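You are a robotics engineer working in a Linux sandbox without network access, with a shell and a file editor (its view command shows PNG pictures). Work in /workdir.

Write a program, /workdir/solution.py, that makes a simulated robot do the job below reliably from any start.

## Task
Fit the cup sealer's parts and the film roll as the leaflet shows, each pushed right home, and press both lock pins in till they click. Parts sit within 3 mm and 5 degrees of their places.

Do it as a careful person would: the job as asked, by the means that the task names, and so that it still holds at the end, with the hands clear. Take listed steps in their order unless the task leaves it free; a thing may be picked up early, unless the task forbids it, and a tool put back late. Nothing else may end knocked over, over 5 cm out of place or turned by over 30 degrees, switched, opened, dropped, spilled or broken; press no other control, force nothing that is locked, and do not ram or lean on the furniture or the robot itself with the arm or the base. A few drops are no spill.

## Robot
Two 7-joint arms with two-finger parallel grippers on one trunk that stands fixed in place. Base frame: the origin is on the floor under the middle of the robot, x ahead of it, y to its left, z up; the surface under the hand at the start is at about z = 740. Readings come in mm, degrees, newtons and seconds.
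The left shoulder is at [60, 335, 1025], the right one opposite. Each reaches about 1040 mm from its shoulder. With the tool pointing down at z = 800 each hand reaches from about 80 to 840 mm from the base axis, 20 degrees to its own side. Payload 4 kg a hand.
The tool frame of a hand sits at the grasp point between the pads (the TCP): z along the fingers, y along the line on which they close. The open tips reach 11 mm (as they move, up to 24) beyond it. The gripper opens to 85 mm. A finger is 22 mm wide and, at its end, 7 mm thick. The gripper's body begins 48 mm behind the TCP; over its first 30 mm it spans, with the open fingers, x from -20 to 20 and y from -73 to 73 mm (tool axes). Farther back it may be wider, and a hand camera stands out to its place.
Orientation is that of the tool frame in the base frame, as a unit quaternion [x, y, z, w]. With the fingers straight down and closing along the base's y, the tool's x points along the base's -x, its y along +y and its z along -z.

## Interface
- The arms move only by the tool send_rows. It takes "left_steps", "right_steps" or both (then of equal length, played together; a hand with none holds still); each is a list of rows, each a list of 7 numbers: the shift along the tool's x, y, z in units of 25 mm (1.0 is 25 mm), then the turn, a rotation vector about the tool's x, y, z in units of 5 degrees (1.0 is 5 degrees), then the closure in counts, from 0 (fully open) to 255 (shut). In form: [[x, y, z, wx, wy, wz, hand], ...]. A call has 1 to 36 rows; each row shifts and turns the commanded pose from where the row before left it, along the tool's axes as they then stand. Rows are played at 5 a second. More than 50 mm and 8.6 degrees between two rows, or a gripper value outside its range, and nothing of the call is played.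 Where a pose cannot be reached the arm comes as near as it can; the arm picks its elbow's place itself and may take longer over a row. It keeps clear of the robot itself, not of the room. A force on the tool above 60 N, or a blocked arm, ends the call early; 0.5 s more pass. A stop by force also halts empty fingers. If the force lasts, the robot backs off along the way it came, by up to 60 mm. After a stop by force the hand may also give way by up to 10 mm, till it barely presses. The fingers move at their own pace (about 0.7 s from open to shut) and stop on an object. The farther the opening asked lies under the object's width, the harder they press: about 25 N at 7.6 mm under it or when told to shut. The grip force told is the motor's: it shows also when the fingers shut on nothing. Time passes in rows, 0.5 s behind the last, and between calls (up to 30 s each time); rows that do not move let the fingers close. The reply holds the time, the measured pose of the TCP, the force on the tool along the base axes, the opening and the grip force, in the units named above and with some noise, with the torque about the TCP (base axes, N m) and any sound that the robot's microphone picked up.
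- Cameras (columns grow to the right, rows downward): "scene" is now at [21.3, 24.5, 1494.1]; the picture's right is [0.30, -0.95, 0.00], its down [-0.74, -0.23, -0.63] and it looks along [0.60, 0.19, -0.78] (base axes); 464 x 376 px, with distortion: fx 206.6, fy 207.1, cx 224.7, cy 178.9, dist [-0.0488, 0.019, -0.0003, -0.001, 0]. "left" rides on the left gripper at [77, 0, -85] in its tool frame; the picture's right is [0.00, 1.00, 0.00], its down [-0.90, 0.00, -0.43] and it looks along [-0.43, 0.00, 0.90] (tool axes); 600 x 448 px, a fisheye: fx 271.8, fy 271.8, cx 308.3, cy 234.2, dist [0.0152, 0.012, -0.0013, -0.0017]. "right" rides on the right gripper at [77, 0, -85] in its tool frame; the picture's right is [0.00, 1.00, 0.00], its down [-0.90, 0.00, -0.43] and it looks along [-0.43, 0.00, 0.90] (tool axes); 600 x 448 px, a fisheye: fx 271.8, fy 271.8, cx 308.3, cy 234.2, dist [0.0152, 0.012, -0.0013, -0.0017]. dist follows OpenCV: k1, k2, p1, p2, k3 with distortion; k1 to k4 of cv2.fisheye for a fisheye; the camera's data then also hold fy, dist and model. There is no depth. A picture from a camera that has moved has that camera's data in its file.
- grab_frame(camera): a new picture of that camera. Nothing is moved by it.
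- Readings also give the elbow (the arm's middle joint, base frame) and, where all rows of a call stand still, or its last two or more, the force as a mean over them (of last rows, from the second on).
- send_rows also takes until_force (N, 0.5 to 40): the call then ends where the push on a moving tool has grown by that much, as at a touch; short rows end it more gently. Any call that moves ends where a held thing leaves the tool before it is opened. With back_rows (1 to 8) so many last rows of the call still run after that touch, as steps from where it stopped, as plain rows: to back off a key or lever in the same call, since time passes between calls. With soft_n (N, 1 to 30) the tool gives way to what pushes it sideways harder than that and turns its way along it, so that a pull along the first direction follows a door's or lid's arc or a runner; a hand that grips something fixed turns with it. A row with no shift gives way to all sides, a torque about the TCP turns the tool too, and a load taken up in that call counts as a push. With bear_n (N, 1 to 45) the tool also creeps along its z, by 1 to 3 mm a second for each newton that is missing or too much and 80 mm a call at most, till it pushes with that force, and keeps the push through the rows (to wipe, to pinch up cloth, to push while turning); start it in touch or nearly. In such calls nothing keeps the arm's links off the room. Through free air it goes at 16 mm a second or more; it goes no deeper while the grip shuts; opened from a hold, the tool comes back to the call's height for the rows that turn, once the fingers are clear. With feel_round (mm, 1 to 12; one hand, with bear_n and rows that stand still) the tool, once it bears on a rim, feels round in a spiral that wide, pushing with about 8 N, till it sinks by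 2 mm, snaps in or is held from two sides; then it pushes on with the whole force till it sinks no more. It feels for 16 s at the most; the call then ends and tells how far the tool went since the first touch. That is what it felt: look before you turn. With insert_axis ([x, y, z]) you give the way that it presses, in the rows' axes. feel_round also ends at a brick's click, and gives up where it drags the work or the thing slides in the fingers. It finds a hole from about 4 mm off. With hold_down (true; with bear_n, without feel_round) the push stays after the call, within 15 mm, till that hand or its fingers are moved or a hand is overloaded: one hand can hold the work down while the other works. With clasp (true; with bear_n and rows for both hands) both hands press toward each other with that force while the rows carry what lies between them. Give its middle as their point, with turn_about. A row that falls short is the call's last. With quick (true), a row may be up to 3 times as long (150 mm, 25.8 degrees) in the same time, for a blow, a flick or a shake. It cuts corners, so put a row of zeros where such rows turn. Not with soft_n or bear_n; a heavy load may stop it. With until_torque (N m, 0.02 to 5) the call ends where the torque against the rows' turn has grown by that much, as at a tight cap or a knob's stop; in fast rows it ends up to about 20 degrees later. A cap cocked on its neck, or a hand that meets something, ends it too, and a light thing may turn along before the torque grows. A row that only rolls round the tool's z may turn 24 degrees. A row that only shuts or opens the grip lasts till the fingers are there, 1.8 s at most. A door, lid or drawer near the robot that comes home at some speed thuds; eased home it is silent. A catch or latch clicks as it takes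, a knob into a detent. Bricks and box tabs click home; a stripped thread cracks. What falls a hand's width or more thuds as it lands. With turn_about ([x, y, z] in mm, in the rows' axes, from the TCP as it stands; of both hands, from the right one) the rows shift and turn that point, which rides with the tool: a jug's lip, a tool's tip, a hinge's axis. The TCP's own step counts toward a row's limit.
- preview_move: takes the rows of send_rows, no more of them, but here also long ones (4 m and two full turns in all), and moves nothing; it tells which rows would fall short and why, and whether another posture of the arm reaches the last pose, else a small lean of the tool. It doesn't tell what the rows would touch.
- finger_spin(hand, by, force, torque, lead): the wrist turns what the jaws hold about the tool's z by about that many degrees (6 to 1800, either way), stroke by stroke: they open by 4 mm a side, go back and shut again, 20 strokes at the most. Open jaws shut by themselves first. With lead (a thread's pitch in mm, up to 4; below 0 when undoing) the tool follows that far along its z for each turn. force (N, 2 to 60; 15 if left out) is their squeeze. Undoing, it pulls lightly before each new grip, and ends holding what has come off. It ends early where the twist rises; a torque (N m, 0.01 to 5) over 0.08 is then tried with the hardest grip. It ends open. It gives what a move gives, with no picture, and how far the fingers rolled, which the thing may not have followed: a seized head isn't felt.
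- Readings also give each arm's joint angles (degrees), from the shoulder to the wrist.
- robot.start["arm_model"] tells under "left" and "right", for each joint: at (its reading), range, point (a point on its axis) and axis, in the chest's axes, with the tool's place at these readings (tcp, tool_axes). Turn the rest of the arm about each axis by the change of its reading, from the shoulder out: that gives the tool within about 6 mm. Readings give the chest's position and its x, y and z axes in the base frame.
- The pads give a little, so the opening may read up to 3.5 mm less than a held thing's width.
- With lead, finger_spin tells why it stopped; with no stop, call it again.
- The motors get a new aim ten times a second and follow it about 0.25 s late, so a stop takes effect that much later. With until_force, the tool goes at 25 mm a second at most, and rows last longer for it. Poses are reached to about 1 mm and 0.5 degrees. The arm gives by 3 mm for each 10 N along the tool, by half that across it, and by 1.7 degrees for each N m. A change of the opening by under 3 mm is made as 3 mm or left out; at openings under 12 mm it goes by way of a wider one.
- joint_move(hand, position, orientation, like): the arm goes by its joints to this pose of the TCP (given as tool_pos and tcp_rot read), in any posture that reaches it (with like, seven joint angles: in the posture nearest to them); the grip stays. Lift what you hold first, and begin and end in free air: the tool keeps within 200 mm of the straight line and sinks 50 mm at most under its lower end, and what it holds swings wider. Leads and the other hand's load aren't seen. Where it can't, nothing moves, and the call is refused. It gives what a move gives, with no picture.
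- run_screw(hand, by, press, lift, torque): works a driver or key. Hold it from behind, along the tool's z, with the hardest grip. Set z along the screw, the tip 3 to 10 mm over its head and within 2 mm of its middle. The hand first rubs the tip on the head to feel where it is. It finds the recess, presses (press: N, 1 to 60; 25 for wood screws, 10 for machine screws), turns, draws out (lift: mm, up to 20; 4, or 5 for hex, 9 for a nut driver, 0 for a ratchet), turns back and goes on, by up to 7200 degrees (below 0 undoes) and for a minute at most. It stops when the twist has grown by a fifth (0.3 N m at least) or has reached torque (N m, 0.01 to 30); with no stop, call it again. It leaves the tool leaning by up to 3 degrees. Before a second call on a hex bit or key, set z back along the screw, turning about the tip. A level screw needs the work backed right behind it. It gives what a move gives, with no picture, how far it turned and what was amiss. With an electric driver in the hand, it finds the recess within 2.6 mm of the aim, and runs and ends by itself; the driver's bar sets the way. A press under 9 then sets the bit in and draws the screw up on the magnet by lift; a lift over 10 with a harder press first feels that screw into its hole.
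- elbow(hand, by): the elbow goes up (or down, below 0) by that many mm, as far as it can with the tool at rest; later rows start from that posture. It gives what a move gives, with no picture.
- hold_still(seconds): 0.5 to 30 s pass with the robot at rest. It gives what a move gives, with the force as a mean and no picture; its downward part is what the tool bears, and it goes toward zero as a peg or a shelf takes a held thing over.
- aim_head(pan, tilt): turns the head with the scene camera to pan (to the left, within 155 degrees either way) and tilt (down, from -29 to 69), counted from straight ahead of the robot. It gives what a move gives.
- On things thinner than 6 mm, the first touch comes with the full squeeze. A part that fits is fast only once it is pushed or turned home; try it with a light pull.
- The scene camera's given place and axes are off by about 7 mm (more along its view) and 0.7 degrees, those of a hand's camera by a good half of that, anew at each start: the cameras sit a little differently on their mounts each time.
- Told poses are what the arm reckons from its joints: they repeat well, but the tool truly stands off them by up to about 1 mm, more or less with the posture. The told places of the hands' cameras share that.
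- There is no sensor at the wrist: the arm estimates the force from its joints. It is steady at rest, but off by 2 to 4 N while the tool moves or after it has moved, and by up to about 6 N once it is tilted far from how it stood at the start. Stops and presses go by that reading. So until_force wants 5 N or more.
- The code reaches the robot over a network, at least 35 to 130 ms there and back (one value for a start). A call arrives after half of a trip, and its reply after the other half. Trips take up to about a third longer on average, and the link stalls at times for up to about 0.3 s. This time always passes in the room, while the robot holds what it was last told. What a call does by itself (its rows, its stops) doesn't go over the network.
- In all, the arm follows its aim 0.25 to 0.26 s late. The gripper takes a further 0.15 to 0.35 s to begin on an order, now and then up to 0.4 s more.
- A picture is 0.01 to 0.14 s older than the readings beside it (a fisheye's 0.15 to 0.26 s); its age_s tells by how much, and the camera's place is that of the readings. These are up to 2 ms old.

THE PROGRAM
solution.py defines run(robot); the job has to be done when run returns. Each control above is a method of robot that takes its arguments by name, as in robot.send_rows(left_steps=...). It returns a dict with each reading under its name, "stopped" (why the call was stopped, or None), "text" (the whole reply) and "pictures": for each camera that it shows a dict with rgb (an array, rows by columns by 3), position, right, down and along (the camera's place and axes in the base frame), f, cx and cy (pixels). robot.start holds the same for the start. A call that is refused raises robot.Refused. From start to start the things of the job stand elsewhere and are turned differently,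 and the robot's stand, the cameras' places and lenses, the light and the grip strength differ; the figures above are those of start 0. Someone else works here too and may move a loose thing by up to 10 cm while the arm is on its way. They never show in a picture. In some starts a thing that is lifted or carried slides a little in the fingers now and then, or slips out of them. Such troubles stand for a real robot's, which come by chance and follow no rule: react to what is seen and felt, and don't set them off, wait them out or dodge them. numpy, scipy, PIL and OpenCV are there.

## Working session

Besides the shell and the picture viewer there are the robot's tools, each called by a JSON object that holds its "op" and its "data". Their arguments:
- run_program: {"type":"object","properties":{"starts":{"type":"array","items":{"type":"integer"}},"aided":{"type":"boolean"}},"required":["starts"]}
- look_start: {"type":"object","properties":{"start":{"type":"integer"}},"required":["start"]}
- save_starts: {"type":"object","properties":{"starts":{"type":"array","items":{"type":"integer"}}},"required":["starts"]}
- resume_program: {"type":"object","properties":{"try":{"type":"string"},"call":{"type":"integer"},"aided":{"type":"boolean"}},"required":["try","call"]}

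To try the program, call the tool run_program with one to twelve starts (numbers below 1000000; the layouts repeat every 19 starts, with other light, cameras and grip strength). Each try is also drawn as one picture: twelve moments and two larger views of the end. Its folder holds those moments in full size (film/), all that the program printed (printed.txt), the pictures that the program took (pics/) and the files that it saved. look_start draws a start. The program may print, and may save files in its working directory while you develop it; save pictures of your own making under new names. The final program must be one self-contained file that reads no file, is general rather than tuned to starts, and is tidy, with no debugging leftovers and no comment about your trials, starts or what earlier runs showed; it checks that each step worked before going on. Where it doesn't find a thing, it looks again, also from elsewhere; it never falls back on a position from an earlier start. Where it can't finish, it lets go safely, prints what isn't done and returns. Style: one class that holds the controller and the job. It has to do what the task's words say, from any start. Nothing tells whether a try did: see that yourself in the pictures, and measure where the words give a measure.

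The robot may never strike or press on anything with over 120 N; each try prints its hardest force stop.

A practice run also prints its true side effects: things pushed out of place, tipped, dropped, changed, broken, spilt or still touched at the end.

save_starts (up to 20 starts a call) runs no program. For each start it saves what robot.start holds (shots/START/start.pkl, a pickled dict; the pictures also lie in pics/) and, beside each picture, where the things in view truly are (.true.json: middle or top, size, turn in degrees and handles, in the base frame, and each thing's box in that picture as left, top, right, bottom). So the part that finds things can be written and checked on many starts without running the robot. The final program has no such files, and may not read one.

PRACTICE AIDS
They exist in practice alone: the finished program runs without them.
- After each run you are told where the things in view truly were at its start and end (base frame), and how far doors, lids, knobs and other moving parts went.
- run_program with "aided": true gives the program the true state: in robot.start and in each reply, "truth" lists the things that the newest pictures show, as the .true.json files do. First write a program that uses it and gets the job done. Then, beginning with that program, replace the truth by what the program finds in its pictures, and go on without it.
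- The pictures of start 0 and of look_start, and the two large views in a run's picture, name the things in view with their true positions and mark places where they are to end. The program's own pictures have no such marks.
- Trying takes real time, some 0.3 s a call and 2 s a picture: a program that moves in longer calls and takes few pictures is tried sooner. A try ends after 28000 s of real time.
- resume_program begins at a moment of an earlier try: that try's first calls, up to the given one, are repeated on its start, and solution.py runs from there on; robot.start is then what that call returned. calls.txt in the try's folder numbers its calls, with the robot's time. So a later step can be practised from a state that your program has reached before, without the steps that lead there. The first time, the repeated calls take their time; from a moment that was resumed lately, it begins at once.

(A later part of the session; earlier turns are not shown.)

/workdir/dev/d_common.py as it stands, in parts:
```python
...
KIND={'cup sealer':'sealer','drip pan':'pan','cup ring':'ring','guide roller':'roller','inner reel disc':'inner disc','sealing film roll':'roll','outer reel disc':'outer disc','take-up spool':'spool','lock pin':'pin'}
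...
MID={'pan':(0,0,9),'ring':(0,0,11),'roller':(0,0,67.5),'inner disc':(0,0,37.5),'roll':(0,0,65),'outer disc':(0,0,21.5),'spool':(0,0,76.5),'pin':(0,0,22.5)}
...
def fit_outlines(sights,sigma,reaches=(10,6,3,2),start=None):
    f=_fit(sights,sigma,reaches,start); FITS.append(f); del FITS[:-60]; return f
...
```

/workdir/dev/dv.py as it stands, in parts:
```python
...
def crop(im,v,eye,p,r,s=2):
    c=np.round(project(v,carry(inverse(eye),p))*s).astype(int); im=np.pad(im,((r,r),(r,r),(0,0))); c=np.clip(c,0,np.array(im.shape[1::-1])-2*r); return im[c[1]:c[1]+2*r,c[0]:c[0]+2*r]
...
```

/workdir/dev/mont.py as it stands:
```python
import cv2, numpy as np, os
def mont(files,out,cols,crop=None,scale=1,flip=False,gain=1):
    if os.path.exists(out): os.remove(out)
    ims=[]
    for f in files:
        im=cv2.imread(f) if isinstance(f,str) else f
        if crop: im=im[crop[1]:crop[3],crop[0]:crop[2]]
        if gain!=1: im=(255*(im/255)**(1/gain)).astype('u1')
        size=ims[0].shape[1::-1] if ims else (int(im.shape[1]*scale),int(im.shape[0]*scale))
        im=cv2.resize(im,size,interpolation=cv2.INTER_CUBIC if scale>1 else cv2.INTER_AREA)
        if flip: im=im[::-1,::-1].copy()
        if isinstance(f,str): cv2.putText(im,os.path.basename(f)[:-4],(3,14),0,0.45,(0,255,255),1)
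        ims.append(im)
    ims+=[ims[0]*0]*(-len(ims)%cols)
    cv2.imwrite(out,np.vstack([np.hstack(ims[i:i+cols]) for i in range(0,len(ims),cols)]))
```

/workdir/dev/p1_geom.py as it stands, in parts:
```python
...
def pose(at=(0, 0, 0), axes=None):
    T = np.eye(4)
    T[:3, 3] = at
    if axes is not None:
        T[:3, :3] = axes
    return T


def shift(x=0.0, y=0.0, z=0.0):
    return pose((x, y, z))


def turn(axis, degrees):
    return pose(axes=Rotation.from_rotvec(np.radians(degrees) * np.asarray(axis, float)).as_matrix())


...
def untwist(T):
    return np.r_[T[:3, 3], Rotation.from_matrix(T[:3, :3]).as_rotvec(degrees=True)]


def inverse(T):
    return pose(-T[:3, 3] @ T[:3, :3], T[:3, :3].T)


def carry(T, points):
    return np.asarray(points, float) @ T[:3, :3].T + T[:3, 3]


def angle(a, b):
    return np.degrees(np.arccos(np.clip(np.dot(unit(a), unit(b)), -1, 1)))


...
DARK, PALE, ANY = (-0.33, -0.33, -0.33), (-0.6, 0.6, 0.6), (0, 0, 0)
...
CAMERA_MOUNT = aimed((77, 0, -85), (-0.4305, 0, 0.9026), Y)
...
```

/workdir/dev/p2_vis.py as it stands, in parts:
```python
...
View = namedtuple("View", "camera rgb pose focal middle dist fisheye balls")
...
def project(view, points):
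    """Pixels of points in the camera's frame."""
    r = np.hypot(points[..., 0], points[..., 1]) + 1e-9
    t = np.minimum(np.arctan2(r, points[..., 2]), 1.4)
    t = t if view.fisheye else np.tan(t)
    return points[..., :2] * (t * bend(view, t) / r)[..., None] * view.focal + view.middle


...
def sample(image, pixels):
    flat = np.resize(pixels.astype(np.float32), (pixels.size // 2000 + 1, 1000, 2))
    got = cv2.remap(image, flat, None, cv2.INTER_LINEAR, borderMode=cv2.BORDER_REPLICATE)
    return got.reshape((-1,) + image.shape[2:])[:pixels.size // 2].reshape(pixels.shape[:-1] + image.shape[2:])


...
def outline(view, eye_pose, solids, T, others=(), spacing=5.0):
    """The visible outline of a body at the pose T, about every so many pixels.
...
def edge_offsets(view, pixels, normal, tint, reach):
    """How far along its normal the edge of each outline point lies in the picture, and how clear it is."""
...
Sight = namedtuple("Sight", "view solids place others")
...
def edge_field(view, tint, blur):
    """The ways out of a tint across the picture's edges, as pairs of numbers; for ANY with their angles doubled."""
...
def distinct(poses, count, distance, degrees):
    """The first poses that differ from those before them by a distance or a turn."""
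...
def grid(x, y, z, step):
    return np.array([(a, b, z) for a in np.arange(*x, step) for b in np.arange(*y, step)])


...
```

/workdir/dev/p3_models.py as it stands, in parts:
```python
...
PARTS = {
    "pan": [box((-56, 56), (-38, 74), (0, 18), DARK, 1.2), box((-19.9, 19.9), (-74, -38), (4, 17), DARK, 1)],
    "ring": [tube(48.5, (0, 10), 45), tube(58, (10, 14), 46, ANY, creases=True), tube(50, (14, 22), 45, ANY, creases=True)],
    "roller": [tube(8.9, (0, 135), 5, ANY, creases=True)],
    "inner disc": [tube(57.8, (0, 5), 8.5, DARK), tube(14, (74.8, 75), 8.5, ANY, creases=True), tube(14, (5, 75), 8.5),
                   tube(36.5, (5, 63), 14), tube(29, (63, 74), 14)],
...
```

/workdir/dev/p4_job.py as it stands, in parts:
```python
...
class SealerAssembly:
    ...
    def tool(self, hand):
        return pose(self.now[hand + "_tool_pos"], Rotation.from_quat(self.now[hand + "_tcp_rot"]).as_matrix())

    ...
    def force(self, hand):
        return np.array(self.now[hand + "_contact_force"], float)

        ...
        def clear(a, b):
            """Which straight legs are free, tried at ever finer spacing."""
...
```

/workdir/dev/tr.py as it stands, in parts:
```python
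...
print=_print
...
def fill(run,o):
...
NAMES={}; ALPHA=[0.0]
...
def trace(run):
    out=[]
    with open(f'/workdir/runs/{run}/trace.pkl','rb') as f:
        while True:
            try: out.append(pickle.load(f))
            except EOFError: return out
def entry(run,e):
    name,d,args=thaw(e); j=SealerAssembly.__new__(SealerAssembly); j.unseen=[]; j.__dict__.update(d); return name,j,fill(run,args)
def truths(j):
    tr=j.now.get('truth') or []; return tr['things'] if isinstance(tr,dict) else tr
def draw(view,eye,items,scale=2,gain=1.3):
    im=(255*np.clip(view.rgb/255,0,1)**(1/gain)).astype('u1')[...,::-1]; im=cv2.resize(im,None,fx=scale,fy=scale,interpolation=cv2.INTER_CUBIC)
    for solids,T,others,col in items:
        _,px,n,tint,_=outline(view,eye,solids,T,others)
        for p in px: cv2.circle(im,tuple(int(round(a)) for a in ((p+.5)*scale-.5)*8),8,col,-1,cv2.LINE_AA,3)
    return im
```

View /tmp/a.png

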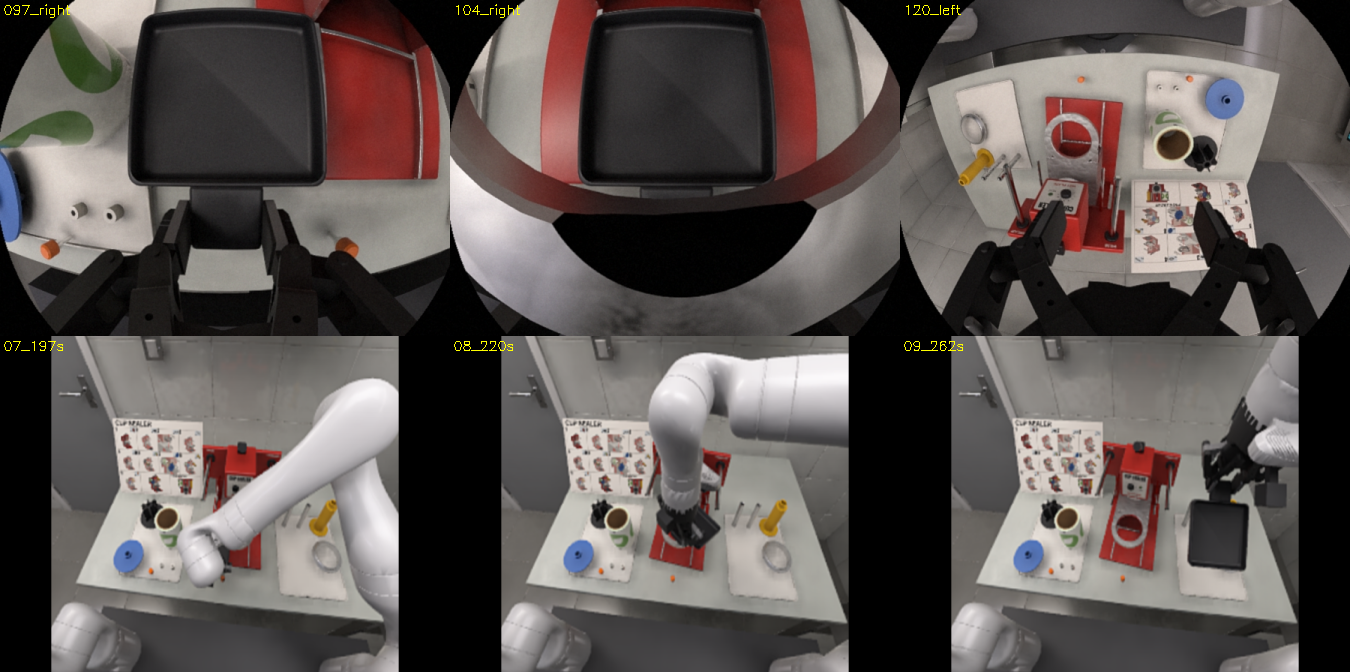

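```bash
cd /workdir/dev
cat > held_data.py <<'E'
exec(open('/workdir/dev/tr.py').read())
rows=[]
for run in sorted(os.path.basename(r) for r in glob.glob('/workdir/runs/01[12]_*')):
    last=None
    for e in trace(run):
        if e[0]!='track_held': continue
        n,j,(h,v)=entry(run,e); held=j.held[h]
        if not hasattr(held,'first_view'): continue
        fv=fill(run,held.first_view); T=j.tool(h)@held.pose; c=carry(T,MID[held.kind])
        tt=[t for t in truths(j) if KIND.get(t['name'])==held.kind]
        err=np.full(4,np.nan)
        if tt:
            t=min(tt,key=lambda t:np.linalg.norm(t['centre']-c)); err=np.r_[(t['centre']-c)@j.tool(h)[:3,:3],t['tilt']-angle(T[:3,2],Z)]
        key=NAMES[id(fv.rgb)][0]
        if key!=last: rows.append(dict(run=run,kind=held.kind,hand=h,pose=held.pose,mount=j.mounts[h],first=fv._replace(rgb=fv.rgb.astype('f2')),fname=key,views=[],width=held.width)); last=key
        rows[-1]['views'].append(dict(view=v._replace(rgb=v.rgb.astype('f2')),name=NAMES[id(v.rgb)][0],err=err,down=-j.tool(h)[2,:3],call=j.robot))
    NAMES.clear()
for r in rows:
    r['first']=tuple(r['first'])
    for v in r['views']: v['view']=tuple(v['view'])
pickle.dump(rows,open('/tmp/held.pkl','wb'))
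print(len(rows),sum(len(r['views']) for r in rows))
for i,r in enumerate(rows):
    E=np.array([v['err'] for v in r['views']])
    if np.nanmax(np.hypot(E[:,0],E[:,2]))>2.8 or np.nanmax(np.abs(E[:,3]))>2.2: print(i,r['run'],r['kind'],f"tilt {angle(r['pose'][:3,2],-Z):.0f}",' '.join(f"({e[0]:.0f},{e[2]:.0f},{e[3]:.0f})" for e in E))
E
python3 held_data.py; ls -la /tmp/held.pkl
```

```text
124 400
9 011_start12 pan tilt 25 (-0,0,-0) (0,1,-0) (-2,4,3)
11 011_start12 roller tilt 30 (0,2,-0) (-3,3,-4) (-3,3,-4)
15 011_start12 outer disc tilt 30 (-0,1,-1) (-2,2,-6) (-2,1,-5)
33 011_start7 pan tilt 18 (1,1,-0) (0,3,3) (1,3,2)
35 011_start7 roller tilt 30 (8,2,-7) (13,4,-13) (12,4,-13)
46 012_start19 pan tilt 35 (2,-2,-0) (2,-1,-0) (2,-1,-0) (1,-1,1)
57 012_start20 pan tilt 18 (-1,0,-0) (-1,0,-0) (-1,1,-0) (-3,5,4) (-2,4,3)
59 012_start20 roller tilt 30 (-0,1,-0) (19,-20,30) (19,-20,30)
61 012_start21 pan tilt 25 (0,1,-0) (-0,1,-0) (-1,3,3)
62 012_start21 ring tilt 0 (-0,0,-0) (-0,5,3) (-0,5,3) (-0,5,3)
76 012_start25 pan tilt 25 (-1,-1,-0) (-2,-1,1) (-4,4,4)
80 012_start25 inner disc tilt 45 (15,15,-0) (43,3,38) (44,3,40)
81 012_start25 inner disc tilt 45 (-1,-1,-0) (2,1,-3) (2,0,-3)
82 012_start25 roll tilt 35 (-1,12,5) (-8,22,-9) (-7,19,-6)
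83 012_start27 pan tilt 18 (-0,1,-0) (-3,4,4) (-2,5,4)
86 012_start29 roller tilt 30 (1,2,1) (2,5,-1) (2,5,-1)
101 012_start32 roll tilt 35 (-2,9,6) (-3,10,-6) (-4,9,-6)
102 012_start33 pan tilt 25 (-0,1,-0) (0,0,-0) (1,1,-0) (-1,5,3) (-1,4,3)
103 012_start33 ring tilt 0 (-0,0,-0) (-0,3,2) (-1,4,2) (-1,4,2)
105 012_start33 roller tilt 40 (-1,1,-1) (-3,2,-3) (-3,2,-3)
121 012_start36 pin tilt 30 (1,-3,-1) (1,-3,1) (1,-3,1) (1,-4,1) (-1,-6,-0) (-1,-6,1) (-1,-6,1)
123 012_start36 pin tilt 30 (0,-3,0) (-0,-3,-0) (0,-3,1) (0,-3,-0)
-rw-r--r-- 1 agent agent 850381365 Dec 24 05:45 /tmp/held.pkl
```

```bash
cd /workdir/dev; cat > hv.py <<'E'
exec(open('/workdir/dev/tr.py').read())
ROWS=pickle.load(open('/tmp/held.pkl','rb'))
def V(t): v=View(*t); return v._replace(rgb=v.rgb.astype('f4'))
def eye_of(r): return CAMERA_MOUNT@r['mount']
def show(r,v,poses,crop=(208,40,408,330),scale=1.5):
    im=draw(v,eye_of(r),[(PARTS[r['kind']],T,(),c) for T,c in zip(poses,((0,255,0),(0,0,255)))],scale=3)
    im=im[3*crop[1]:3*crop[3],3*crop[0]:3*crop[2]]; return cv2.resize(im,None,fx=scale/3,fy=scale/3,interpolation=cv2.INTER_AREA)
E
cat > /tmp/v.py <<'E'
exec(open('/workdir/dev/hv.py').read())
ims=[]
for k in (0,1,2):
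  for i in (11,35,59,86,105,2):
    r=ROWS[i]; v=V([r['first'],r['views'][0]['view'],r['views'][-1]['view']][k]); ims.append(show(r,v,[r['pose']] if k==0 else [],(248,60,368,260),1.9))
mont(ims,'/tmp/a.png',6)
E
python3 /tmp/v.py
```

```text
(no output)
```

View /tmp/a.png

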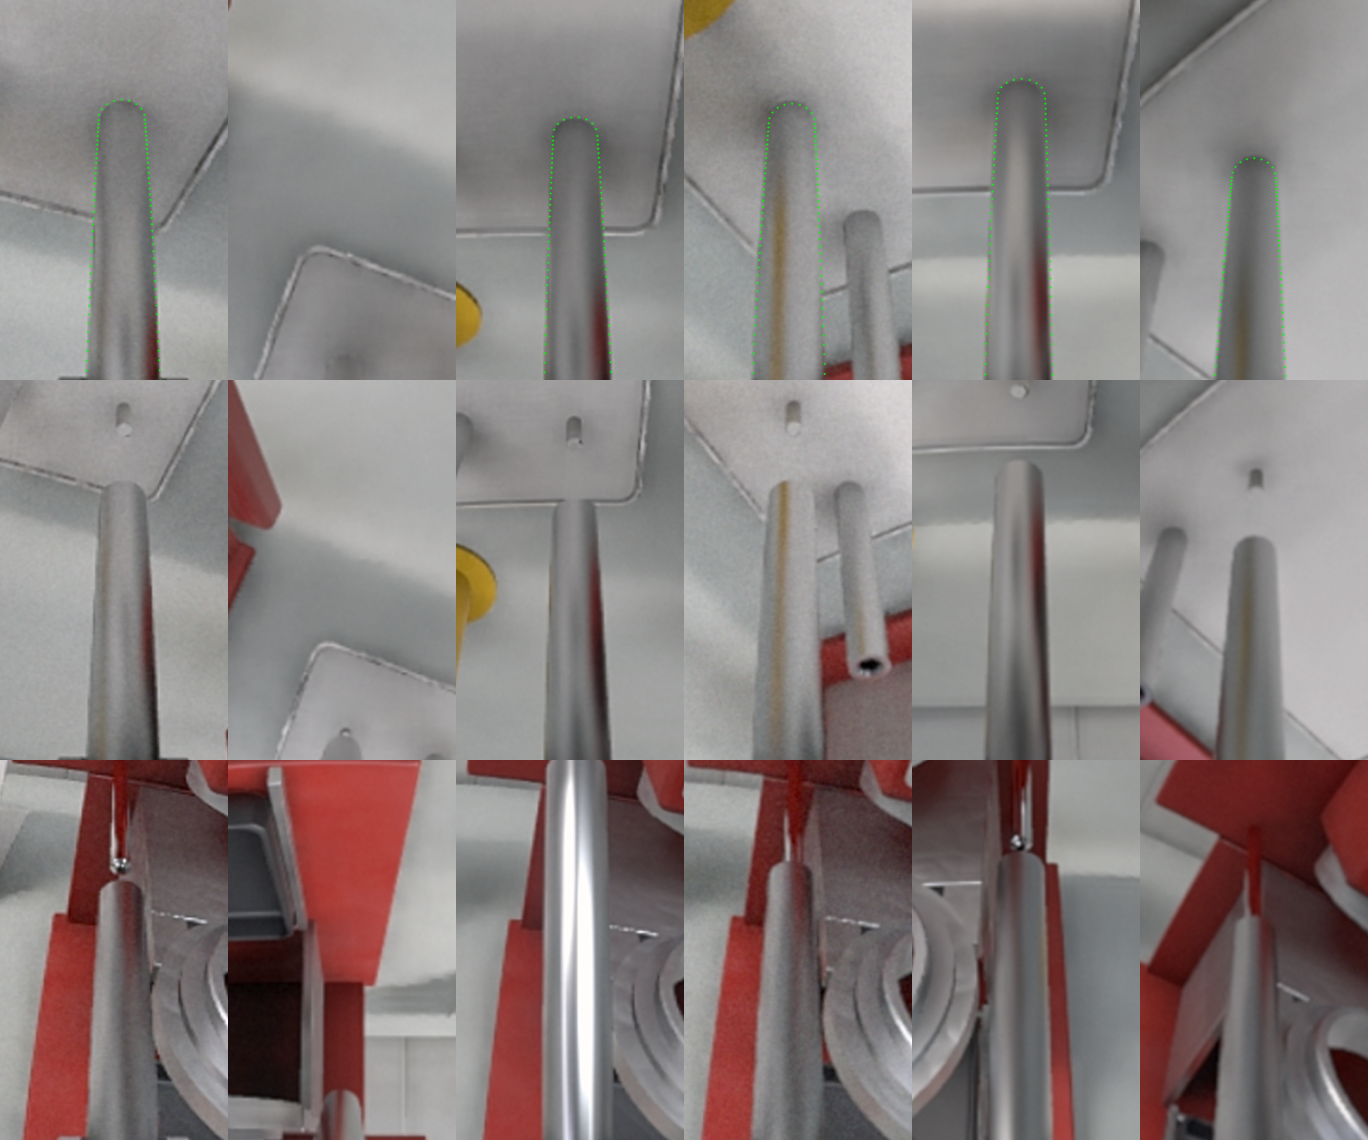

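```bash
cd /workdir/dev; cat > held1.py <<'E'
def slide(x):
    """A slide between the pads: along the tool's x and z, and round the line on which the fingers close."""
    return shift(x[0], 0, x[1] + 12) @ turn(Y, x[2]) @ shift(z=-12)

def telling_outline(view, eye, solids, T):
    """A held body's outline, with each point's weight in telling the three kinds of slide."""
    points, pixels, normal, tint, _ = outline(view, eye, solids, T, (), 3.0)
    moved = [project(view, carry(inverse(eye) @ slide(x) @ T, points)) - pixels for x in np.eye(3)]
    weight = (np.array(moved) * normal).sum(2) ** 2
    return points, pixels, normal, tint, weight / (weight.sum(1, keepdims=True) + 1e-9)

def steadiness(view, eye, solids, T):
    _, pixels, normal, tint, weight = telling_outline(view, eye, solids, T)
    offset, clear = edge_offsets(view, pixels, normal, tint, 2)
    return weight @ (clear * np.exp(-(offset / 1.2) ** 4))

def fit_held(views, eye, solids, T, sigma, reaches):
    fit = fit_outlines([Sight(v, solids, lambda x: (eye, slide(x) @ T), ()) for v in views], sigma, reaches)
    return fit.x
E
cat > /tmp/h1.py <<'E'
exec(open('/workdir/dev/hv.py').read()); exec(open('/workdir/dev/held1.py').read())
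np.set_printoptions(precision=2)
for kind in PARTS:
    X0=[];S0=[];S=[];SS=[]
    for i,r in enumerate(ROWS):
        if r['kind']!=kind: continue
        eye=eye_of(r); sol=PARTS[kind]; x=fit_held([V(r['first'])],eye,sol,r['pose'],(1,1,.5),(4,3,2)); X0.append(x); T=slide(x)@r['pose']
        S0.append(steadiness(V(r['first']),eye,sol,T).min())
        for v in r['views']:
            e=v['err']; s=steadiness(V(v['view']),eye,sol,T).min()
            (SS if np.hypot(e[0],e[2])>2.8 or abs(e[3])>2.2 else S).append(s)
    X0=np.array(X0); print(kind,len(X0),'first x mean',X0.mean(0),'sd',X0.std(0),'steady first',np.percentile(S0,(0,25,50)),'\n    still',np.percentile(S,(0,5,10,25,50)),'slid',np.sort(SS)[::-1][:12])
E
python3 /tmp/h1.py
```

```text
pan 18 first x mean [ 0.04  0.09 -0.06] sd [0.45 0.49 0.34] steady first [0.36 0.64 0.72] 
    still [0.   0.01 0.04 0.14 0.63] slid [0.66 0.16 0.05 0.05 0.04 0.02 0.01 0.01 0.   0.   0.   0.  ]
ring 16 first x mean [ 0.22  0.04 -0.05] sd [0.51 0.57 0.23] steady first [0.42 0.54 0.59] 
    still [0.17 0.24 0.28 0.43 0.48] slid [0.25 0.21 0.2  0.19 0.19 0.15]
roller 36 first x mean [ 0.03 -0.05  0.  ] sd [0.39 0.27 0.11] steady first [0.07 0.63 0.67] 
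    still [0.14 0.41 0.52 0.63 0.69] slid [0.58 0.43 0.42 0.38 0.36 0.18 0.17 0.16 0.15 0.15 0.04]
inner disc 13 first x mean [ 0.08 -0.09 -0.05] sd [0.5  0.47 0.14] steady first [0.74 0.91 0.99] 
    still [0.39 0.55 0.61 0.7  0.8 ] slid [0.1  0.08 0.04 0.04 0.03]
roll 13 first x mean [-0.25 -0.45 -0.35] sd [0.75 0.51 0.38] steady first [0.18 0.38 0.52] 
    still [0.2  0.22 0.24 0.28 0.33] slid [0.27 0.25 0.12 0.12 0.1  0.04]
outer disc 8 first x mean [ 0.07  0.12 -0.11] sd [0.37 0.31 0.15] steady first [0.61 0.79 0.85] 
    still [0.62 0.63 0.64 0.7  0.8 ] slid [0.04 0.04]
spool 8 first x mean [ 0.12  0.19 -0.16] sd [0.4  0.4  0.17] steady first [0.34 0.52 0.76] 
    still [0.51 0.53 0.56 0.61 0.68] slid []
pin 12 first x mean [-0.14 -0.05 -0.01] sd [0.26 0.19 0.02] steady first [0.11 0.22 0.42] 
    still [0.05 0.09 0.12 0.18 0.3 ] slid [0.64 0.5  0.44 0.44 0.21 0.19 0.1  0.1  0.1  0.09]
```

```bash
cd /workdir/dev; cat >> held1.py <<'E'

def slide_guesses(views, eye, solids, T, span=21, degrees=45):
    view = views[-1]
    fields = {tint: np.mean([edge_field(v, tint, 2.0) for v in views], 0) for tint in {s.tint for s in solids if s.tint} | {ANY}}
    offsets = grid((-span, span + 1), (-span, span + 1), 0, 1.5)[:, (0, 2, 1)]
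    found = []
    for middle in np.arange(-degrees, degrees + 1, 9):
        points, _, normal, tints, weight = telling_outline(view, eye, solids, slide((0, 0, middle)) @ T)
        if len(points) < 8: continue
        few = np.searchsorted(np.cumsum(weight.mean(0)), (np.arange(48) + 0.5) / 48).clip(0, len(points) - 1)
        for tilt in middle + np.arange(-3.75, 4, 1.5):
            spots = (carry(inverse(eye) @ slide((0, 0, tilt)) @ T, points[few]) + (offsets @ eye[:3, :3])[:, None]).astype(np.float32)
            pixels, total = project(view, spots), 0
            for tint, image in fields.items():
                own = (tints[few] == tint).all(1)
                way = (normal[few][own] @ (1, 1j)) ** (1 if any(tint) else 2)
                total += (sample(image, pixels[:, own]) * np.column_stack([way.real, way.imag])).sum((1, 2)) / 48
            total -= 0.002 * (np.linalg.norm(offsets, axis=1) + abs(tilt))
            found += [(total[i], slide((*offsets[i, ::2], tilt))) for i in np.argsort(-total)[:3]]
    return distinct([S for _, S in sorted(found, key=lambda e: -e[0])], 5, 4, 3)

def candidates(views, eye, solids, T):
    out = []
    for k, S in enumerate([pose()] + slide_guesses(views, eye, solids, T)):
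        S = slide(fit_held(views, eye, solids, S @ T, (2, 2, 2), (4, 3, 2) if k else (2,))) @ S
        out.append((np.mean([steadiness(v, eye, solids, S @ T) for v in views], 0), S))
    return out
E
cat > /tmp/h2.py <<'E'
exec(open('/workdir/dev/hv.py').read()); exec(open('/workdir/dev/held1.py').read())
out={}
for i,r in enumerate(ROWS):
    if i%2!=int(sys.argv[1]): continue
    eye=eye_of(r); sol=PARTS[r['kind']]; T=slide(fit_held([V(r['first'])],eye,sol,r['pose'],(1,1,.5),(4,3,2)))@r['pose']
    for k,v in enumerate(r['views']):
        t=time.time(); out[i,k]=(T,steadiness(V(r['first']),eye,sol,T),steadiness(V(v['view']),eye,sol,T),candidates([V(v['view'])],eye,sol,T),time.time()-t)
pickle.dump(out,open(f'/tmp/h2_{sys.argv[1]}.pkl','wb'))
E
python3 /tmp/h2.py 0 & python3 /tmp/h2.py 1; wait
cat > /tmp/h3.py <<'E'
exec(open('/workdir/dev/hv.py').read())
np.set_printoptions(precision=2)
O={}
for n in '01': O.update(pickle.load(open(f'/tmp/h2_{n}.pkl','rb')))
print('time',np.mean([o[4] for o in O.values()]))
TIP={'pan':(0,74,0)}
for (i,k),(T,s1,s0,C,_) in sorted(O.items(),key=lambda a:(ROWS[a[0][0]]['kind'],a[0])):
    r=ROWS[i]; e=r['views'][k]['err']; kind=r['kind']
    sc=[c[0].mean() for c in C]; b=int(np.argmax(sc)); S=C[b][1]; d=carry(S@T,MID[kind])-carry(T,MID[kind]); rot=untwist(S)[4]
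    tip=np.linalg.norm(carry(S@T,TIP.get(kind,(0,0,0)))-carry(T,TIP.get(kind,(0,0,0))))
    slid=np.hypot(e[0],e[2])>2.8 or abs(e[3])>2.2
    if slid or tip>2: print(f"{i}.{k} {kind:10s} true({e[0]:.0f},{e[2]:.0f},{e[3]:.0f}) est({d[0]:.1f},{d[2]:.1f},{rot:.1f}) tip {tip:.1f} first {s1.mean():.2f} stay {s0.mean():.2f} {sc[0]:.2f} best {sc[b]:.2f} min {C[b][0].min():.2f}")
E
python3 /tmp/h3.py
```

```text
time 0.730863419175148
22.2 inner disc true(1,1,-0) est(-3.4,2.8,2.8) tip 2.6 first 1.00 stay 0.91 0.88 best 0.88 min 0.83
52.2 inner disc true(0,-1,-0) est(-3.2,2.4,3.0) tip 2.1 first 1.00 stay 0.78 0.78 best 0.86 min 0.83
80.0 inner disc true(15,15,-0) est(16.3,14.6,0.3) tip 21.9 first 1.00 stay 0.05 0.04 best 0.98 min 0.95
80.1 inner disc true(43,3,38) est(29.6,13.3,28.1) tip 39.0 first 1.00 stay 0.05 0.05 best 0.26 min 0.24
80.2 inner disc true(44,3,40) est(20.7,21.6,13.1) tip 29.9 first 1.00 stay 0.09 0.11 best 0.27 min 0.24
81.1 inner disc true(2,1,-3) est(2.3,1.1,3.1) tip 4.5 first 0.80 stay 0.21 0.47 best 0.72 min 0.60
81.2 inner disc true(2,0,-3) est(2.3,1.1,3.1) tip 4.5 first 0.80 stay 0.18 0.42 best 0.68 min 0.55
100.1 inner disc true(-0,1,0) est(-3.4,2.5,2.7) tip 2.5 first 1.00 stay 0.86 0.86 best 0.87 min 0.79
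117.1 inner disc true(1,2,0) est(-3.5,3.1,2.6) tip 3.0 first 1.00 stay 0.74 0.74 best 0.76 min 0.67
117.2 inner disc true(1,2,-0) est(-3.5,3.3,2.7) tip 3.0 first 1.00 stay 0.78 0.78 best 0.90 min 0.89
15.1 outer disc true(-2,2,-6) est(-2.5,1.9,-6.4) tip 5.5 first 0.90 stay 0.13 0.31 best 0.84 min 0.77
15.2 outer disc true(-2,1,-5) est(-2.3,1.5,-6.1) tip 5.1 first 0.90 stay 0.14 0.42 best 0.87 min 0.81
0.1 pan        true(1,1,-0) est(1.6,1.3,-4.1) tip 6.1 first 0.80 stay 0.80 0.81 best 0.86 min 0.80
0.2 pan        true(1,1,-0) est(-3.1,2.0,2.6) tip 2.1 first 0.80 stay 0.37 0.40 best 0.57 min 0.40
9.1 pan        true(0,1,-0) est(-0.5,5.4,0.5) tip 4.9 first 0.77 stay 0.72 0.72 best 0.76 min 0.60
9.2 pan        true(-2,4,3) est(-3.1,6.3,-23.8) tip 37.5 first 0.77 stay 0.24 0.32 best 0.42 min 0.03
18.2 pan        true(-0,0,-0) est(3.1,-0.8,-6.9) tip 6.8 first 0.82 stay 0.50 0.50 best 0.69 min 0.57
24.2 pan        true(-1,0,-0) est(3.4,-1.4,-7.0) tip 6.3 first 0.76 stay 0.36 0.35 best 0.67 min 0.54
33.1 pan        true(0,3,3) est(0.5,4.0,-6.6) tip 12.1 first 0.79 stay 0.11 0.47 best 0.86 min 0.82
33.2 pan        true(1,3,2) est(3.3,2.7,-10.7) tip 15.2 first 0.79 stay 0.24 0.37 best 0.57 min 0.43
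37.2 pan        true(-1,0,-0) est(-2.2,5.5,2.5) tip 6.1 first 0.75 stay 0.31 0.34 best 0.46 min 0.35
46.0 pan        true(2,-2,-0) est(0.9,-1.0,-0.1) tip 1.3 first 0.88 stay 0.74 0.80 best 0.80 min 0.76
46.1 pan        true(2,-1,-0) est(-17.7,-15.0,-23.6) tip 52.9 first 0.88 stay 0.43 0.63 best 0.84 min 0.83
46.2 pan        true(2,-1,-0) est(-17.6,-15.6,-24.0) tip 53.8 first 0.88 stay 0.42 0.42 best 0.83 min 0.82
46.3 pan        true(1,-1,1) est(-1.5,16.4,-6.9) tip 11.7 first 0.88 stay 0.29 0.41 best 0.60 min 0.49
57.1 pan        true(-1,0,-0) est(1.3,1.4,-3.7) tip 5.8 first 0.81 stay 0.82 0.82 best 0.86 min 0.81
57.2 pan        true(-1,1,-0) est(-0.1,4.3,-0.5) tip 4.9 first 0.81 stay 0.37 0.37 best 0.85 min 0.75
57.3 pan        true(-3,5,4) est(-0.1,5.5,-7.7) tip 15.1 first 0.81 stay 0.06 0.21 best 0.81 min 0.76
57.4 pan        true(-2,4,3) est(-4.7,5.9,-0.4) tip 8.1 first 0.81 stay 0.09 0.35 best 0.56 min 0.38
61.0 pan        true(0,1,-0) est(1.3,1.0,-1.4) tip 2.6 first 0.67 stay 0.69 0.66 best 0.73 min 0.60
61.2 pan        true(-1,3,3) est(-1.1,-1.4,-5.8) tip 7.2 first 0.67 stay 0.01 0.05 best 0.49 min 0.27
65.0 pan        true(-1,2,2) est(-0.8,1.9,-2.5) tip 5.3 first 0.82 stay 0.20 0.45 best 0.85 min 0.77
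65.1 pan        true(-0,2,2) est(1.7,1.9,-7.7) tip 10.8 first 0.82 stay 0.24 0.36 best 0.65 min 0.58
65.2 pan        true(-1,2,2) est(-2.5,0.9,-3.2) tip 6.4 first 0.82 stay 0.01 0.14 best 0.53 min 0.27
76.0 pan        true(-1,-1,-0) est(2.8,-1.4,-4.1) tip 3.0 first 0.70 stay 0.74 0.73 best 0.77 min 0.65
76.1 pan        true(-2,-1,1) est(3.0,-0.9,-6.5) tip 6.3 first 0.70 stay 0.70 0.69 best 0.71 min 0.65
76.2 pan        true(-4,4,4) est(-1.9,4.8,-7.3) tip 14.5 first 0.70 stay 0.22 0.30 best 0.75 min 0.67
83.1 pan        true(-3,4,4) est(-1.6,7.9,-3.1) tip 12.0 first 0.48 stay 0.18 0.31 best 0.79 min 0.66
83.2 pan        true(-2,5,4) est(-1.7,8.0,-3.0) tip 11.9 first 0.48 stay 0.07 0.24 best 0.73 min 0.56
84.2 pan        true(-1,0,-0) est(2.7,-0.1,-6.0) tip 6.5 first 0.83 stay 0.31 0.33 best 0.60 min 0.46
94.0 pan        true(1,-1,-0) est(-0.0,4.7,0.1) tip 4.7 first 0.71 stay 0.76 0.75 best 0.82 min 0.74
94.1 pan        true(0,-1,-0) est(0.4,4.8,0.2) tip 4.6 first 0.71 stay 0.77 0.78 best 0.85 min 0.77
94.2 pan        true(0,-1,-0) est(0.9,4.4,-0.9) tip 5.5 first 0.71 stay 0.35 0.36 best 0.63 min 0.47
94.3 pan        true(-0,1,2) est(1.1,3.2,-6.1) tip 10.6 first 0.71 stay 0.22 0.50 best 0.83 min 0.77
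94.4 pan        true(0,1,2) est(-0.8,6.9,-2.3) tip 9.8 first 0.71 stay 0.05 0.06 best 0.66 min 0.50
95.1 pan        true(1,0,-0) est(1.4,0.6,-4.0) tip 5.2 first 0.83 stay 0.75 0.75 best 0.80 min 0.75
95.2 pan        true(1,0,-0) est(-1.4,-0.8,-1.1) tip 2.2 first 0.83 stay 0.28 0.31 best 0.54 min 0.31
102.0 pan        true(-0,1,-0) est(1.2,1.4,-1.3) tip 2.9 first 0.61 stay 0.64 0.64 best 0.69 min 0.56
102.1 pan        true(0,0,-0) est(1.3,0.5,-4.1) tip 5.2 first 0.61 stay 0.58 0.58 best 0.63 min 0.55
102.2 pan        true(1,1,-0) est(2.1,7.7,-2.6) tip 10.6 first 0.61 stay 0.06 0.11 best 0.47 min 0.21
102.3 pan        true(-1,5,3) est(-1.8,3.6,-3.4) tip 8.4 first 0.61 stay 0.18 0.27 best 0.77 min 0.69
102.4 pan        true(-1,4,3) est(-1.8,10.2,-3.9) tip 15.1 first 0.61 stay 0.01 0.01 best 0.46 min 0.18
106.0 pan        true(1,0,-1) est(1.2,1.3,-3.8) tip 5.8 first 0.77 stay 0.77 0.78 best 0.85 min 0.79
106.1 pan        true(-0,-1,1) est(1.3,1.0,-4.1) tip 5.9 first 0.77 stay 0.74 0.75 best 0.87 min 0.81
106.2 pan        true(1,-1,1) est(0.7,4.5,-1.7) tip 6.5 first 0.77 stay 0.22 0.24 best 0.62 min 0.47
106.3 pan        true(0,0,-0) est(1.4,1.1,-4.3) tip 6.3 first 0.77 stay 0.77 0.77 best 0.85 min 0.80
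106.4 pan        true(-0,-1,-0) est(-0.3,4.6,-0.5) tip 5.2 first 0.77 stay 0.29 0.31 best 0.80 min 0.69
113.0 pan        true(-0,1,-0) est(1.3,1.5,-3.9) tip 6.1 first 0.82 stay 0.85 0.85 best 0.87 min 0.82
113.1 pan        true(1,1,-0) est(1.4,1.6,-4.0) tip 6.4 first 0.82 stay 0.83 0.85 best 0.90 min 0.85
113.2 pan        true(1,1,1) est(-3.1,2.0,2.4) tip 2.0 first 0.82 stay 0.27 0.57 best 0.58 min 0.39
8.0 pin        true(-1,-0,1) est(-4.4,-6.4,-41.2) tip 21.7 first 0.22 stay 0.19 0.20 best 0.58 min 0.53
8.1 pin        true(0,0,1) est(-19.6,18.1,-45.8) tip 40.1 first 0.22 stay 0.35 0.39 best 0.67 min 0.64
8.2 pin        true(-0,0,1) est(-19.8,17.9,-46.0) tip 40.3 first 0.22 stay 0.27 0.31 best 0.73 min 0.69
8.3 pin        true(-0,1,1) est(-1.4,-11.4,-40.9) tip 21.4 first 0.22 stay 0.28 0.33 best 0.80 min 0.77
17.1 pin        true(-1,-0,1) est(-1.0,-13.5,-41.3) tip 22.6 first 0.30 stay 0.39 0.47 best 0.70 min 0.69
17.2 pin        true(-1,0,1) est(-2.1,-11.5,-44.0) tip 23.2 first 0.30 stay 0.37 0.46 best 0.69 min 0.59
17.3 pin        true(-2,0,-0) est(0.5,-16.2,-43.8) tip 24.4 first 0.30 stay 0.36 0.45 best 0.87 min 0.84
32.0 pin        true(-2,1,-0) est(-6.3,8.5,5.0) tip 8.7 first 0.54 stay 0.48 0.54 best 0.69 min 0.65
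32.3 pin        true(-2,1,1) est(-4.1,5.9,0.0) tip 7.2 first 0.54 stay 0.62 0.67 best 0.77 min 0.75
45.0 pin        true(-1,-0,-0) est(-1.3,-11.7,-40.4) tip 21.3 first 0.38 stay 0.40 0.50 best 0.62 min 0.60
45.1 pin        true(-1,0,1) est(-1.9,-11.3,-40.9) tip 21.7 first 0.38 stay 0.33 0.35 best 0.76 min 0.75
45.2 pin        true(-0,0,-1) est(-3.0,-7.7,-36.0) tip 18.8 first 0.38 stay 0.36 0.38 best 0.91 min 0.90
45.3 pin        true(-1,0,-0) est(-1.6,-11.4,-40.9) tip 21.6 first 0.38 stay 0.33 0.35 best 0.80 min 0.76
56.1 pin        true(0,1,1) est(-9.1,8.7,-8.3) tip 13.6 first 0.93 stay 0.48 0.50 best 0.71 min 0.71
56.2 pin        true(0,0,1) est(-7.7,9.7,-2.9) tip 12.6 first 0.93 stay 0.32 0.30 best 0.67 min 0.65
56.3 pin        true(0,1,1) est(-10.1,13.0,-2.7) tip 16.6 first 0.93 stay 0.27 0.26 best 0.74 min 0.73
74.3 pin        true(0,0,1) est(-16.2,6.4,-23.4) tip 24.4 first 0.85 stay 0.34 0.31 best 0.54 min 0.50
75.0 pin        true(0,0,1) est(-2.8,-8.9,-40.0) tip 20.8 first 0.31 stay 0.38 0.40 best 0.82 min 0.78
75.1 pin        true(0,-0,1) est(-20.6,-19.5,-47.6) tip 44.5 first 0.31 stay 0.30 0.31 best 0.58 min 0.55
75.2 pin        true(-0,1,1) est(-39.5,0.6,-48.9) tip 57.9 first 0.31 stay 0.20 0.24 best 0.66 min 0.59
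75.3 pin        true(0,-0,1) est(-18.0,-23.1,-46.8) tip 44.0 first 0.31 stay 0.20 0.32 best 0.78 min 0.68
92.0 pin        true(-1,-0,-0) est(-14.4,4.8,-23.3) tip 22.6 first 0.81 stay 0.76 0.95 best 0.97 min 0.97
92.3 pin        true(-2,1,-0) est(-16.1,8.6,-20.4) tip 23.9 first 0.81 stay 0.63 0.71 best 0.87 min 0.86
93.1 pin        true(-1,0,1) est(-8.5,11.6,-3.7) tip 14.5 first 0.88 stay 0.68 0.68 best 0.72 min 0.67
93.2 pin        true(-1,1,1) est(-13.6,17.1,-4.0) tip 22.1 first 0.88 stay 0.14 0.15 best 0.74 min 0.71
93.3 pin        true(-0,1,-0) est(-12.4,15.4,-4.0) tip 20.1 first 0.88 stay 0.22 0.22 best 0.70 min 0.64
121.0 pin        true(1,-3,-1) est(-0.5,0.4,-0.7) tip 0.9 first 0.71 stay 0.73 0.76 best 0.76 min 0.60
121.1 pin        true(1,-3,1) est(8.1,-10.6,44.4) tip 30.4 first 0.71 stay 0.53 0.59 best 0.59 min 0.49
121.2 pin        true(1,-3,1) est(-0.2,-0.0,-0.4) tip 0.3 first 0.71 stay 0.51 0.61 best 0.61 min 0.56
121.3 pin        true(1,-4,1) est(-0.2,0.2,-0.5) tip 0.5 first 0.71 stay 0.74 0.77 best 0.77 min 0.71
121.4 pin        true(-1,-6,-0) est(7.3,-14.1,44.3) tip 32.7 first 0.71 stay 0.16 0.31 best 0.80 min 0.75
121.5 pin        true(-1,-6,1) est(7.4,-13.8,41.7) tip 31.5 first 0.71 stay 0.27 0.28 best 0.70 min 0.66
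121.6 pin        true(-1,-6,1) est(4.3,-10.7,48.6) tip 29.9 first 0.71 stay 0.17 0.22 best 0.91 min 0.89
122.0 pin        true(-1,1,-0) est(-0.8,1.5,30.8) tip 10.2 first 0.55 stay 0.61 0.68 best 0.73 min 0.67
122.1 pin        true(-2,0,1) est(-4.3,5.4,31.9) tip 5.7 first 0.55 stay 0.40 0.43 best 0.43 min 0.35
122.2 pin        true(-1,1,1) est(0.3,0.2,26.3) tip 10.2 first 0.55 stay 0.60 0.57 best 0.68 min 0.63
122.3 pin        true(-2,1,-1) est(0.1,0.7,24.8) tip 9.2 first 0.55 stay 0.69 0.69 best 0.81 min 0.78
123.0 pin        true(0,-3,0) est(-1.4,1.7,-0.0) tip 2.2 first 0.73 stay 0.63 0.75 best 0.81 min 0.77
123.1 pin        true(-0,-3,-0) est(10.0,-20.7,36.7) tip 36.8 first 0.73 stay 0.24 0.35 best 0.82 min 0.81
123.2 pin        true(0,-3,1) est(4.4,-22.2,47.3) tip 39.8 first 0.73 stay 0.25 0.40 best 0.72 min 0.65
123.3 pin        true(0,-3,-0) est(-24.6,-2.6,-9.5) tip 27.9 first 0.73 stay 0.18 0.19 best 0.63 min 0.60
62.1 ring       true(-0,5,3) est(-0.1,6.4,0.4) tip 6.4 first 0.62 stay 0.27 0.42 best 0.60 min 0.53
62.2 ring       true(-0,5,3) est(-0.1,6.7,0.7) tip 6.7 first 0.62 stay 0.26 0.42 best 0.54 min 0.50
62.3 ring       true(-0,5,3) est(-0.0,6.3,0.9) tip 6.3 first 0.62 stay 0.26 0.41 best 0.53 min 0.47
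77.2 ring       true(-0,2,1) est(-0.3,2.4,0.8) tip 2.4 first 0.65 stay 0.38 0.44 best 0.65 min 0.62
77.3 ring       true(0,2,1) est(-0.3,2.3,0.8) tip 2.3 first 0.65 stay 0.36 0.45 best 0.60 min 0.56
103.1 ring       true(-0,3,2) est(-0.5,4.4,0.9) tip 4.4 first 0.69 stay 0.33 0.46 best 0.58 min 0.52
103.2 ring       true(-1,4,2) est(-0.5,4.5,1.3) tip 4.5 first 0.69 stay 0.25 0.36 best 0.47 min 0.41
103.3 ring       true(-1,4,2) est(-0.7,1.9,-1.6) tip 2.2 first 0.69 stay 0.27 0.43 best 0.52 min 0.39
14.1 roll       true(0,-1,-0) est(1.5,1.6,2.0) tip 3.3 first 0.64 stay 0.56 0.54 best 0.55 min 0.47
14.2 roll       true(1,-1,-0) est(-0.4,3.0,1.2) tip 2.3 first 0.64 stay 0.55 0.55 best 0.56 min 0.43
42.1 roll       true(0,1,-1) est(4.1,15.0,14.8) tip 16.9 first 0.53 stay 0.41 0.40 best 0.46 min 0.31
42.2 roll       true(-0,1,-1) est(5.1,13.9,15.1) tip 17.9 first 0.53 stay 0.41 0.40 best 0.48 min 0.35
71.0 roll       true(-2,-1,1) est(-1.0,-0.9,-1.5) tip 3.1 first 0.78 stay 0.79 0.73 best 0.75 min 0.38
71.1 roll       true(-2,-1,1) est(-0.6,-0.6,-1.2) tip 2.2 first 0.78 stay 0.57 0.62 best 0.62 min 0.27
82.0 roll       true(-1,12,5) est(-4.4,13.6,-7.1) tip 21.1 first 0.50 stay 0.06 0.07 best 0.48 min 0.39
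82.1 roll       true(-8,22,-9) est(-8.4,22.4,-13.9) tip 37.2 first 0.50 stay 0.15 0.14 best 0.74 min 0.62
82.2 roll       true(-7,19,-6) est(-15.3,18.4,-17.7) tip 43.0 first 0.50 stay 0.14 0.14 best 0.43 min 0.36
89.1 roll       true(-1,1,-2) est(-1.6,2.4,-0.5) tip 3.5 first 0.68 stay 0.31 0.34 best 0.49 min 0.41
89.2 roll       true(-2,1,-2) est(-2.6,0.5,-2.1) tip 5.0 first 0.68 stay 0.29 0.31 best 0.42 min 0.36
101.0 roll       true(-2,9,6) est(-2.5,8.1,-5.8) tip 14.2 first 0.60 stay 0.14 0.16 best 0.65 min 0.60
101.1 roll       true(-3,10,-6) est(-3.9,8.8,-7.1) tip 16.8 first 0.60 stay 0.27 0.26 best 0.65 min 0.63
101.2 roll       true(-4,9,-6) est(-4.1,8.8,-7.2) tip 17.2 first 0.60 stay 0.28 0.30 best 0.64 min 0.62
118.0 roll       true(-1,-0,-0) est(-1.1,-0.9,-1.7) tip 3.4 first 0.65 stay 0.67 0.67 best 0.67 min 0.13
11.1 roller     true(-3,3,-4) est(-7.0,-1.2,-0.9) tip 7.9 first 0.76 stay 0.40 0.41 best 0.63 min 0.41
11.2 roller     true(-3,3,-4) est(-7.9,-12.2,0.2) tip 14.5 first 0.76 stay 0.66 0.64 best 0.79 min 0.68
12.0 roller     true(1,0,-0) est(-3.4,7.1,3.7) tip 4.9 first 0.81 stay 0.78 0.78 best 0.83 min 0.77
12.1 roller     true(1,0,0) est(-3.0,6.2,3.2) tip 4.2 first 0.81 stay 0.68 0.68 best 0.73 min 0.67
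20.0 roller     true(0,0,-0) est(-0.4,-21.7,10.2) tip 30.1 first 0.60 stay 0.68 0.52 best 0.90 min 0.76
20.1 roller     true(1,0,-0) est(-2.7,6.4,3.2) tip 4.5 first 0.60 stay 0.57 0.59 best 0.82 min 0.77
20.2 roller     true(0,-0,-0) est(-9.3,-8.1,11.5) tip 16.2 first 0.60 stay 0.69 0.74 best 0.91 min 0.83
21.0 roller     true(-1,0,-0) est(-2.7,5.9,2.9) tip 4.2 first 0.86 stay 0.74 0.73 best 0.76 min 0.70
26.0 roller     true(-0,0,-1) est(-7.3,-24.4,14.9) tip 33.5 first 0.69 stay 0.69 0.70 best 0.88 min 0.73
27.0 roller     true(-1,1,-0) est(-5.0,10.7,3.7) tip 9.1 first 0.75 stay 0.72 0.73 best 0.90 min 0.86
35.0 roller     true(8,2,-7) est(-19.8,-1.4,-12.7) tip 33.5 first 0.27 stay 0.22 0.25 best 0.89 min 0.84
35.1 roller     true(13,4,-13) est(11.0,7.0,13.4) tip 28.7 first 0.27 stay 0.17 0.21 best 0.76 min 0.64
35.2 roller     true(12,4,-13) est(9.6,9.9,13.8) tip 29.4 first 0.27 stay 0.23 0.43 best 0.79 min 0.66
36.0 roller     true(-1,0,-0) est(-4.8,-7.3,5.5) tip 11.7 first 0.82 stay 0.85 0.84 best 0.86 min 0.79
36.2 roller     true(-1,1,0) est(-2.5,3.2,1.2) tip 2.7 first 0.82 stay 0.66 0.75 best 0.78 min 0.75
39.1 roller     true(0,-0,0) est(-30.7,10.8,-15.8) tip 47.1 first 0.71 stay 0.80 0.75 best 0.88 min 0.83
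39.2 roller     true(0,-0,0) est(-26.0,4.7,-15.7) tip 42.5 first 0.71 stay 0.78 0.79 best 0.88 min 0.84
40.0 roller     true(-0,1,-0) est(-4.7,9.7,3.6) tip 8.1 first 0.75 stay 0.74 0.74 best 0.82 min 0.73
40.1 roller     true(-1,1,-0) est(-4.0,8.2,2.9) tip 7.0 first 0.75 stay 0.69 0.63 best 0.72 min 0.70
50.0 roller     true(1,-1,-0) est(-2.4,5.4,7.9) tip 4.5 first 0.75 stay 0.71 0.68 best 0.75 min 0.65
51.0 roller     true(1,-1,-0) est(-4.6,8.3,9.4) tip 3.3 first 0.83 stay 0.72 0.72 best 0.82 min 0.70
59.1 roller     true(19,-20,30) est(19.1,-20.4,30.5) tip 63.5 first 0.74 stay 0.25 0.29 best 0.99 min 0.99
59.2 roller     true(19,-20,30) est(19.0,-32.2,27.2) tip 68.4 first 0.74 stay 0.22 0.25 best 0.89 min 0.81
60.0 roller     true(-1,1,-0) est(-6.8,-0.6,8.2) tip 7.2 first 0.84 stay 0.82 0.81 best 0.91 min 0.86
64.1 roller     true(0,0,-0) est(-10.4,12.8,12.2) tip 4.6 first 0.67 stay 0.56 0.71 best 0.72 min 0.67
64.2 roller     true(0,-0,-0) est(-10.0,-3.0,12.6) tip 11.9 first 0.67 stay 0.69 0.71 best 0.94 min 0.86
67.0 roller     true(-1,-0,-0) est(-5.7,-19.6,6.9) tip 24.1 first 0.77 stay 0.71 0.77 best 0.82 min 0.60
67.1 roller     true(-1,1,-0) est(-1.8,3.1,1.6) tip 2.1 first 0.77 stay 0.74 0.75 best 0.78 min 0.65
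67.2 roller     true(-1,0,0) est(-9.9,-3.1,11.0) tip 10.7 first 0.77 stay 0.76 0.83 best 0.91 min 0.89
78.0 roller     true(-0,1,-0) est(-8.2,-13.6,9.7) tip 20.2 first 0.75 stay 0.89 0.91 best 0.92 min 0.88
79.0 roller     true(-0,-0,-0) est(-4.7,9.7,3.5) tip 8.3 first 0.82 stay 0.80 0.81 best 0.90 min 0.86
86.1 roller     true(2,5,-1) est(-8.6,8.8,9.6) tip 2.5 first 0.74 stay 0.64 0.71 best 0.81 min 0.76
86.2 roller     true(2,5,-1) est(-10.0,-6.6,11.3) tip 14.4 first 0.74 stay 0.61 0.66 best 0.93 min 0.90
87.0 roller     true(1,0,-0) est(1.7,-2.8,-1.2) tip 2.2 first 0.79 stay 0.69 0.60 best 0.73 min 0.56
97.0 roller     true(0,1,-0) est(-4.1,-7.6,4.2) tip 10.9 first 0.44 stay 0.78 0.83 best 0.88 min 0.72
99.0 roller     true(-1,1,-0) est(-0.2,2.2,8.2) tip 8.1 first 0.77 stay 0.75 0.75 best 0.85 min 0.73
104.0 roller     true(-1,1,-1) est(1.4,-2.6,-1.0) tip 2.1 first 0.76 stay 0.75 0.76 best 0.81 min 0.75
105.0 roller     true(-1,1,-1) est(-2.9,6.5,11.3) tip 7.1 first 0.76 stay 0.68 0.69 best 0.80 min 0.78
105.1 roller     true(-3,2,-3) est(-10.3,11.0,8.0) tip 5.6 first 0.76 stay 0.41 0.44 best 0.93 min 0.88
105.2 roller     true(-3,2,-3) est(-11.3,0.2,8.6) tip 7.9 first 0.76 stay 0.59 0.60 best 0.91 min 0.87
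109.0 roller     true(-1,1,-0) est(-4.2,3.8,14.4) tip 11.3 first 0.79 stay 0.78 0.75 best 0.80 min 0.77
110.0 roller     true(-0,-0,-0) est(3.0,2.3,25.9) tip 31.7 first 0.73 stay 0.63 0.64 best 0.69 min 0.64
110.2 roller     true(0,0,-0) est(-3.2,6.9,2.1) tip 6.1 first 0.73 stay 0.68 0.76 best 0.83 min 0.81
115.0 roller     true(-0,-1,-0) est(13.4,-6.2,21.7) tip 39.8 first 0.81 stay 0.62 0.61 best 0.68 min 0.48
```

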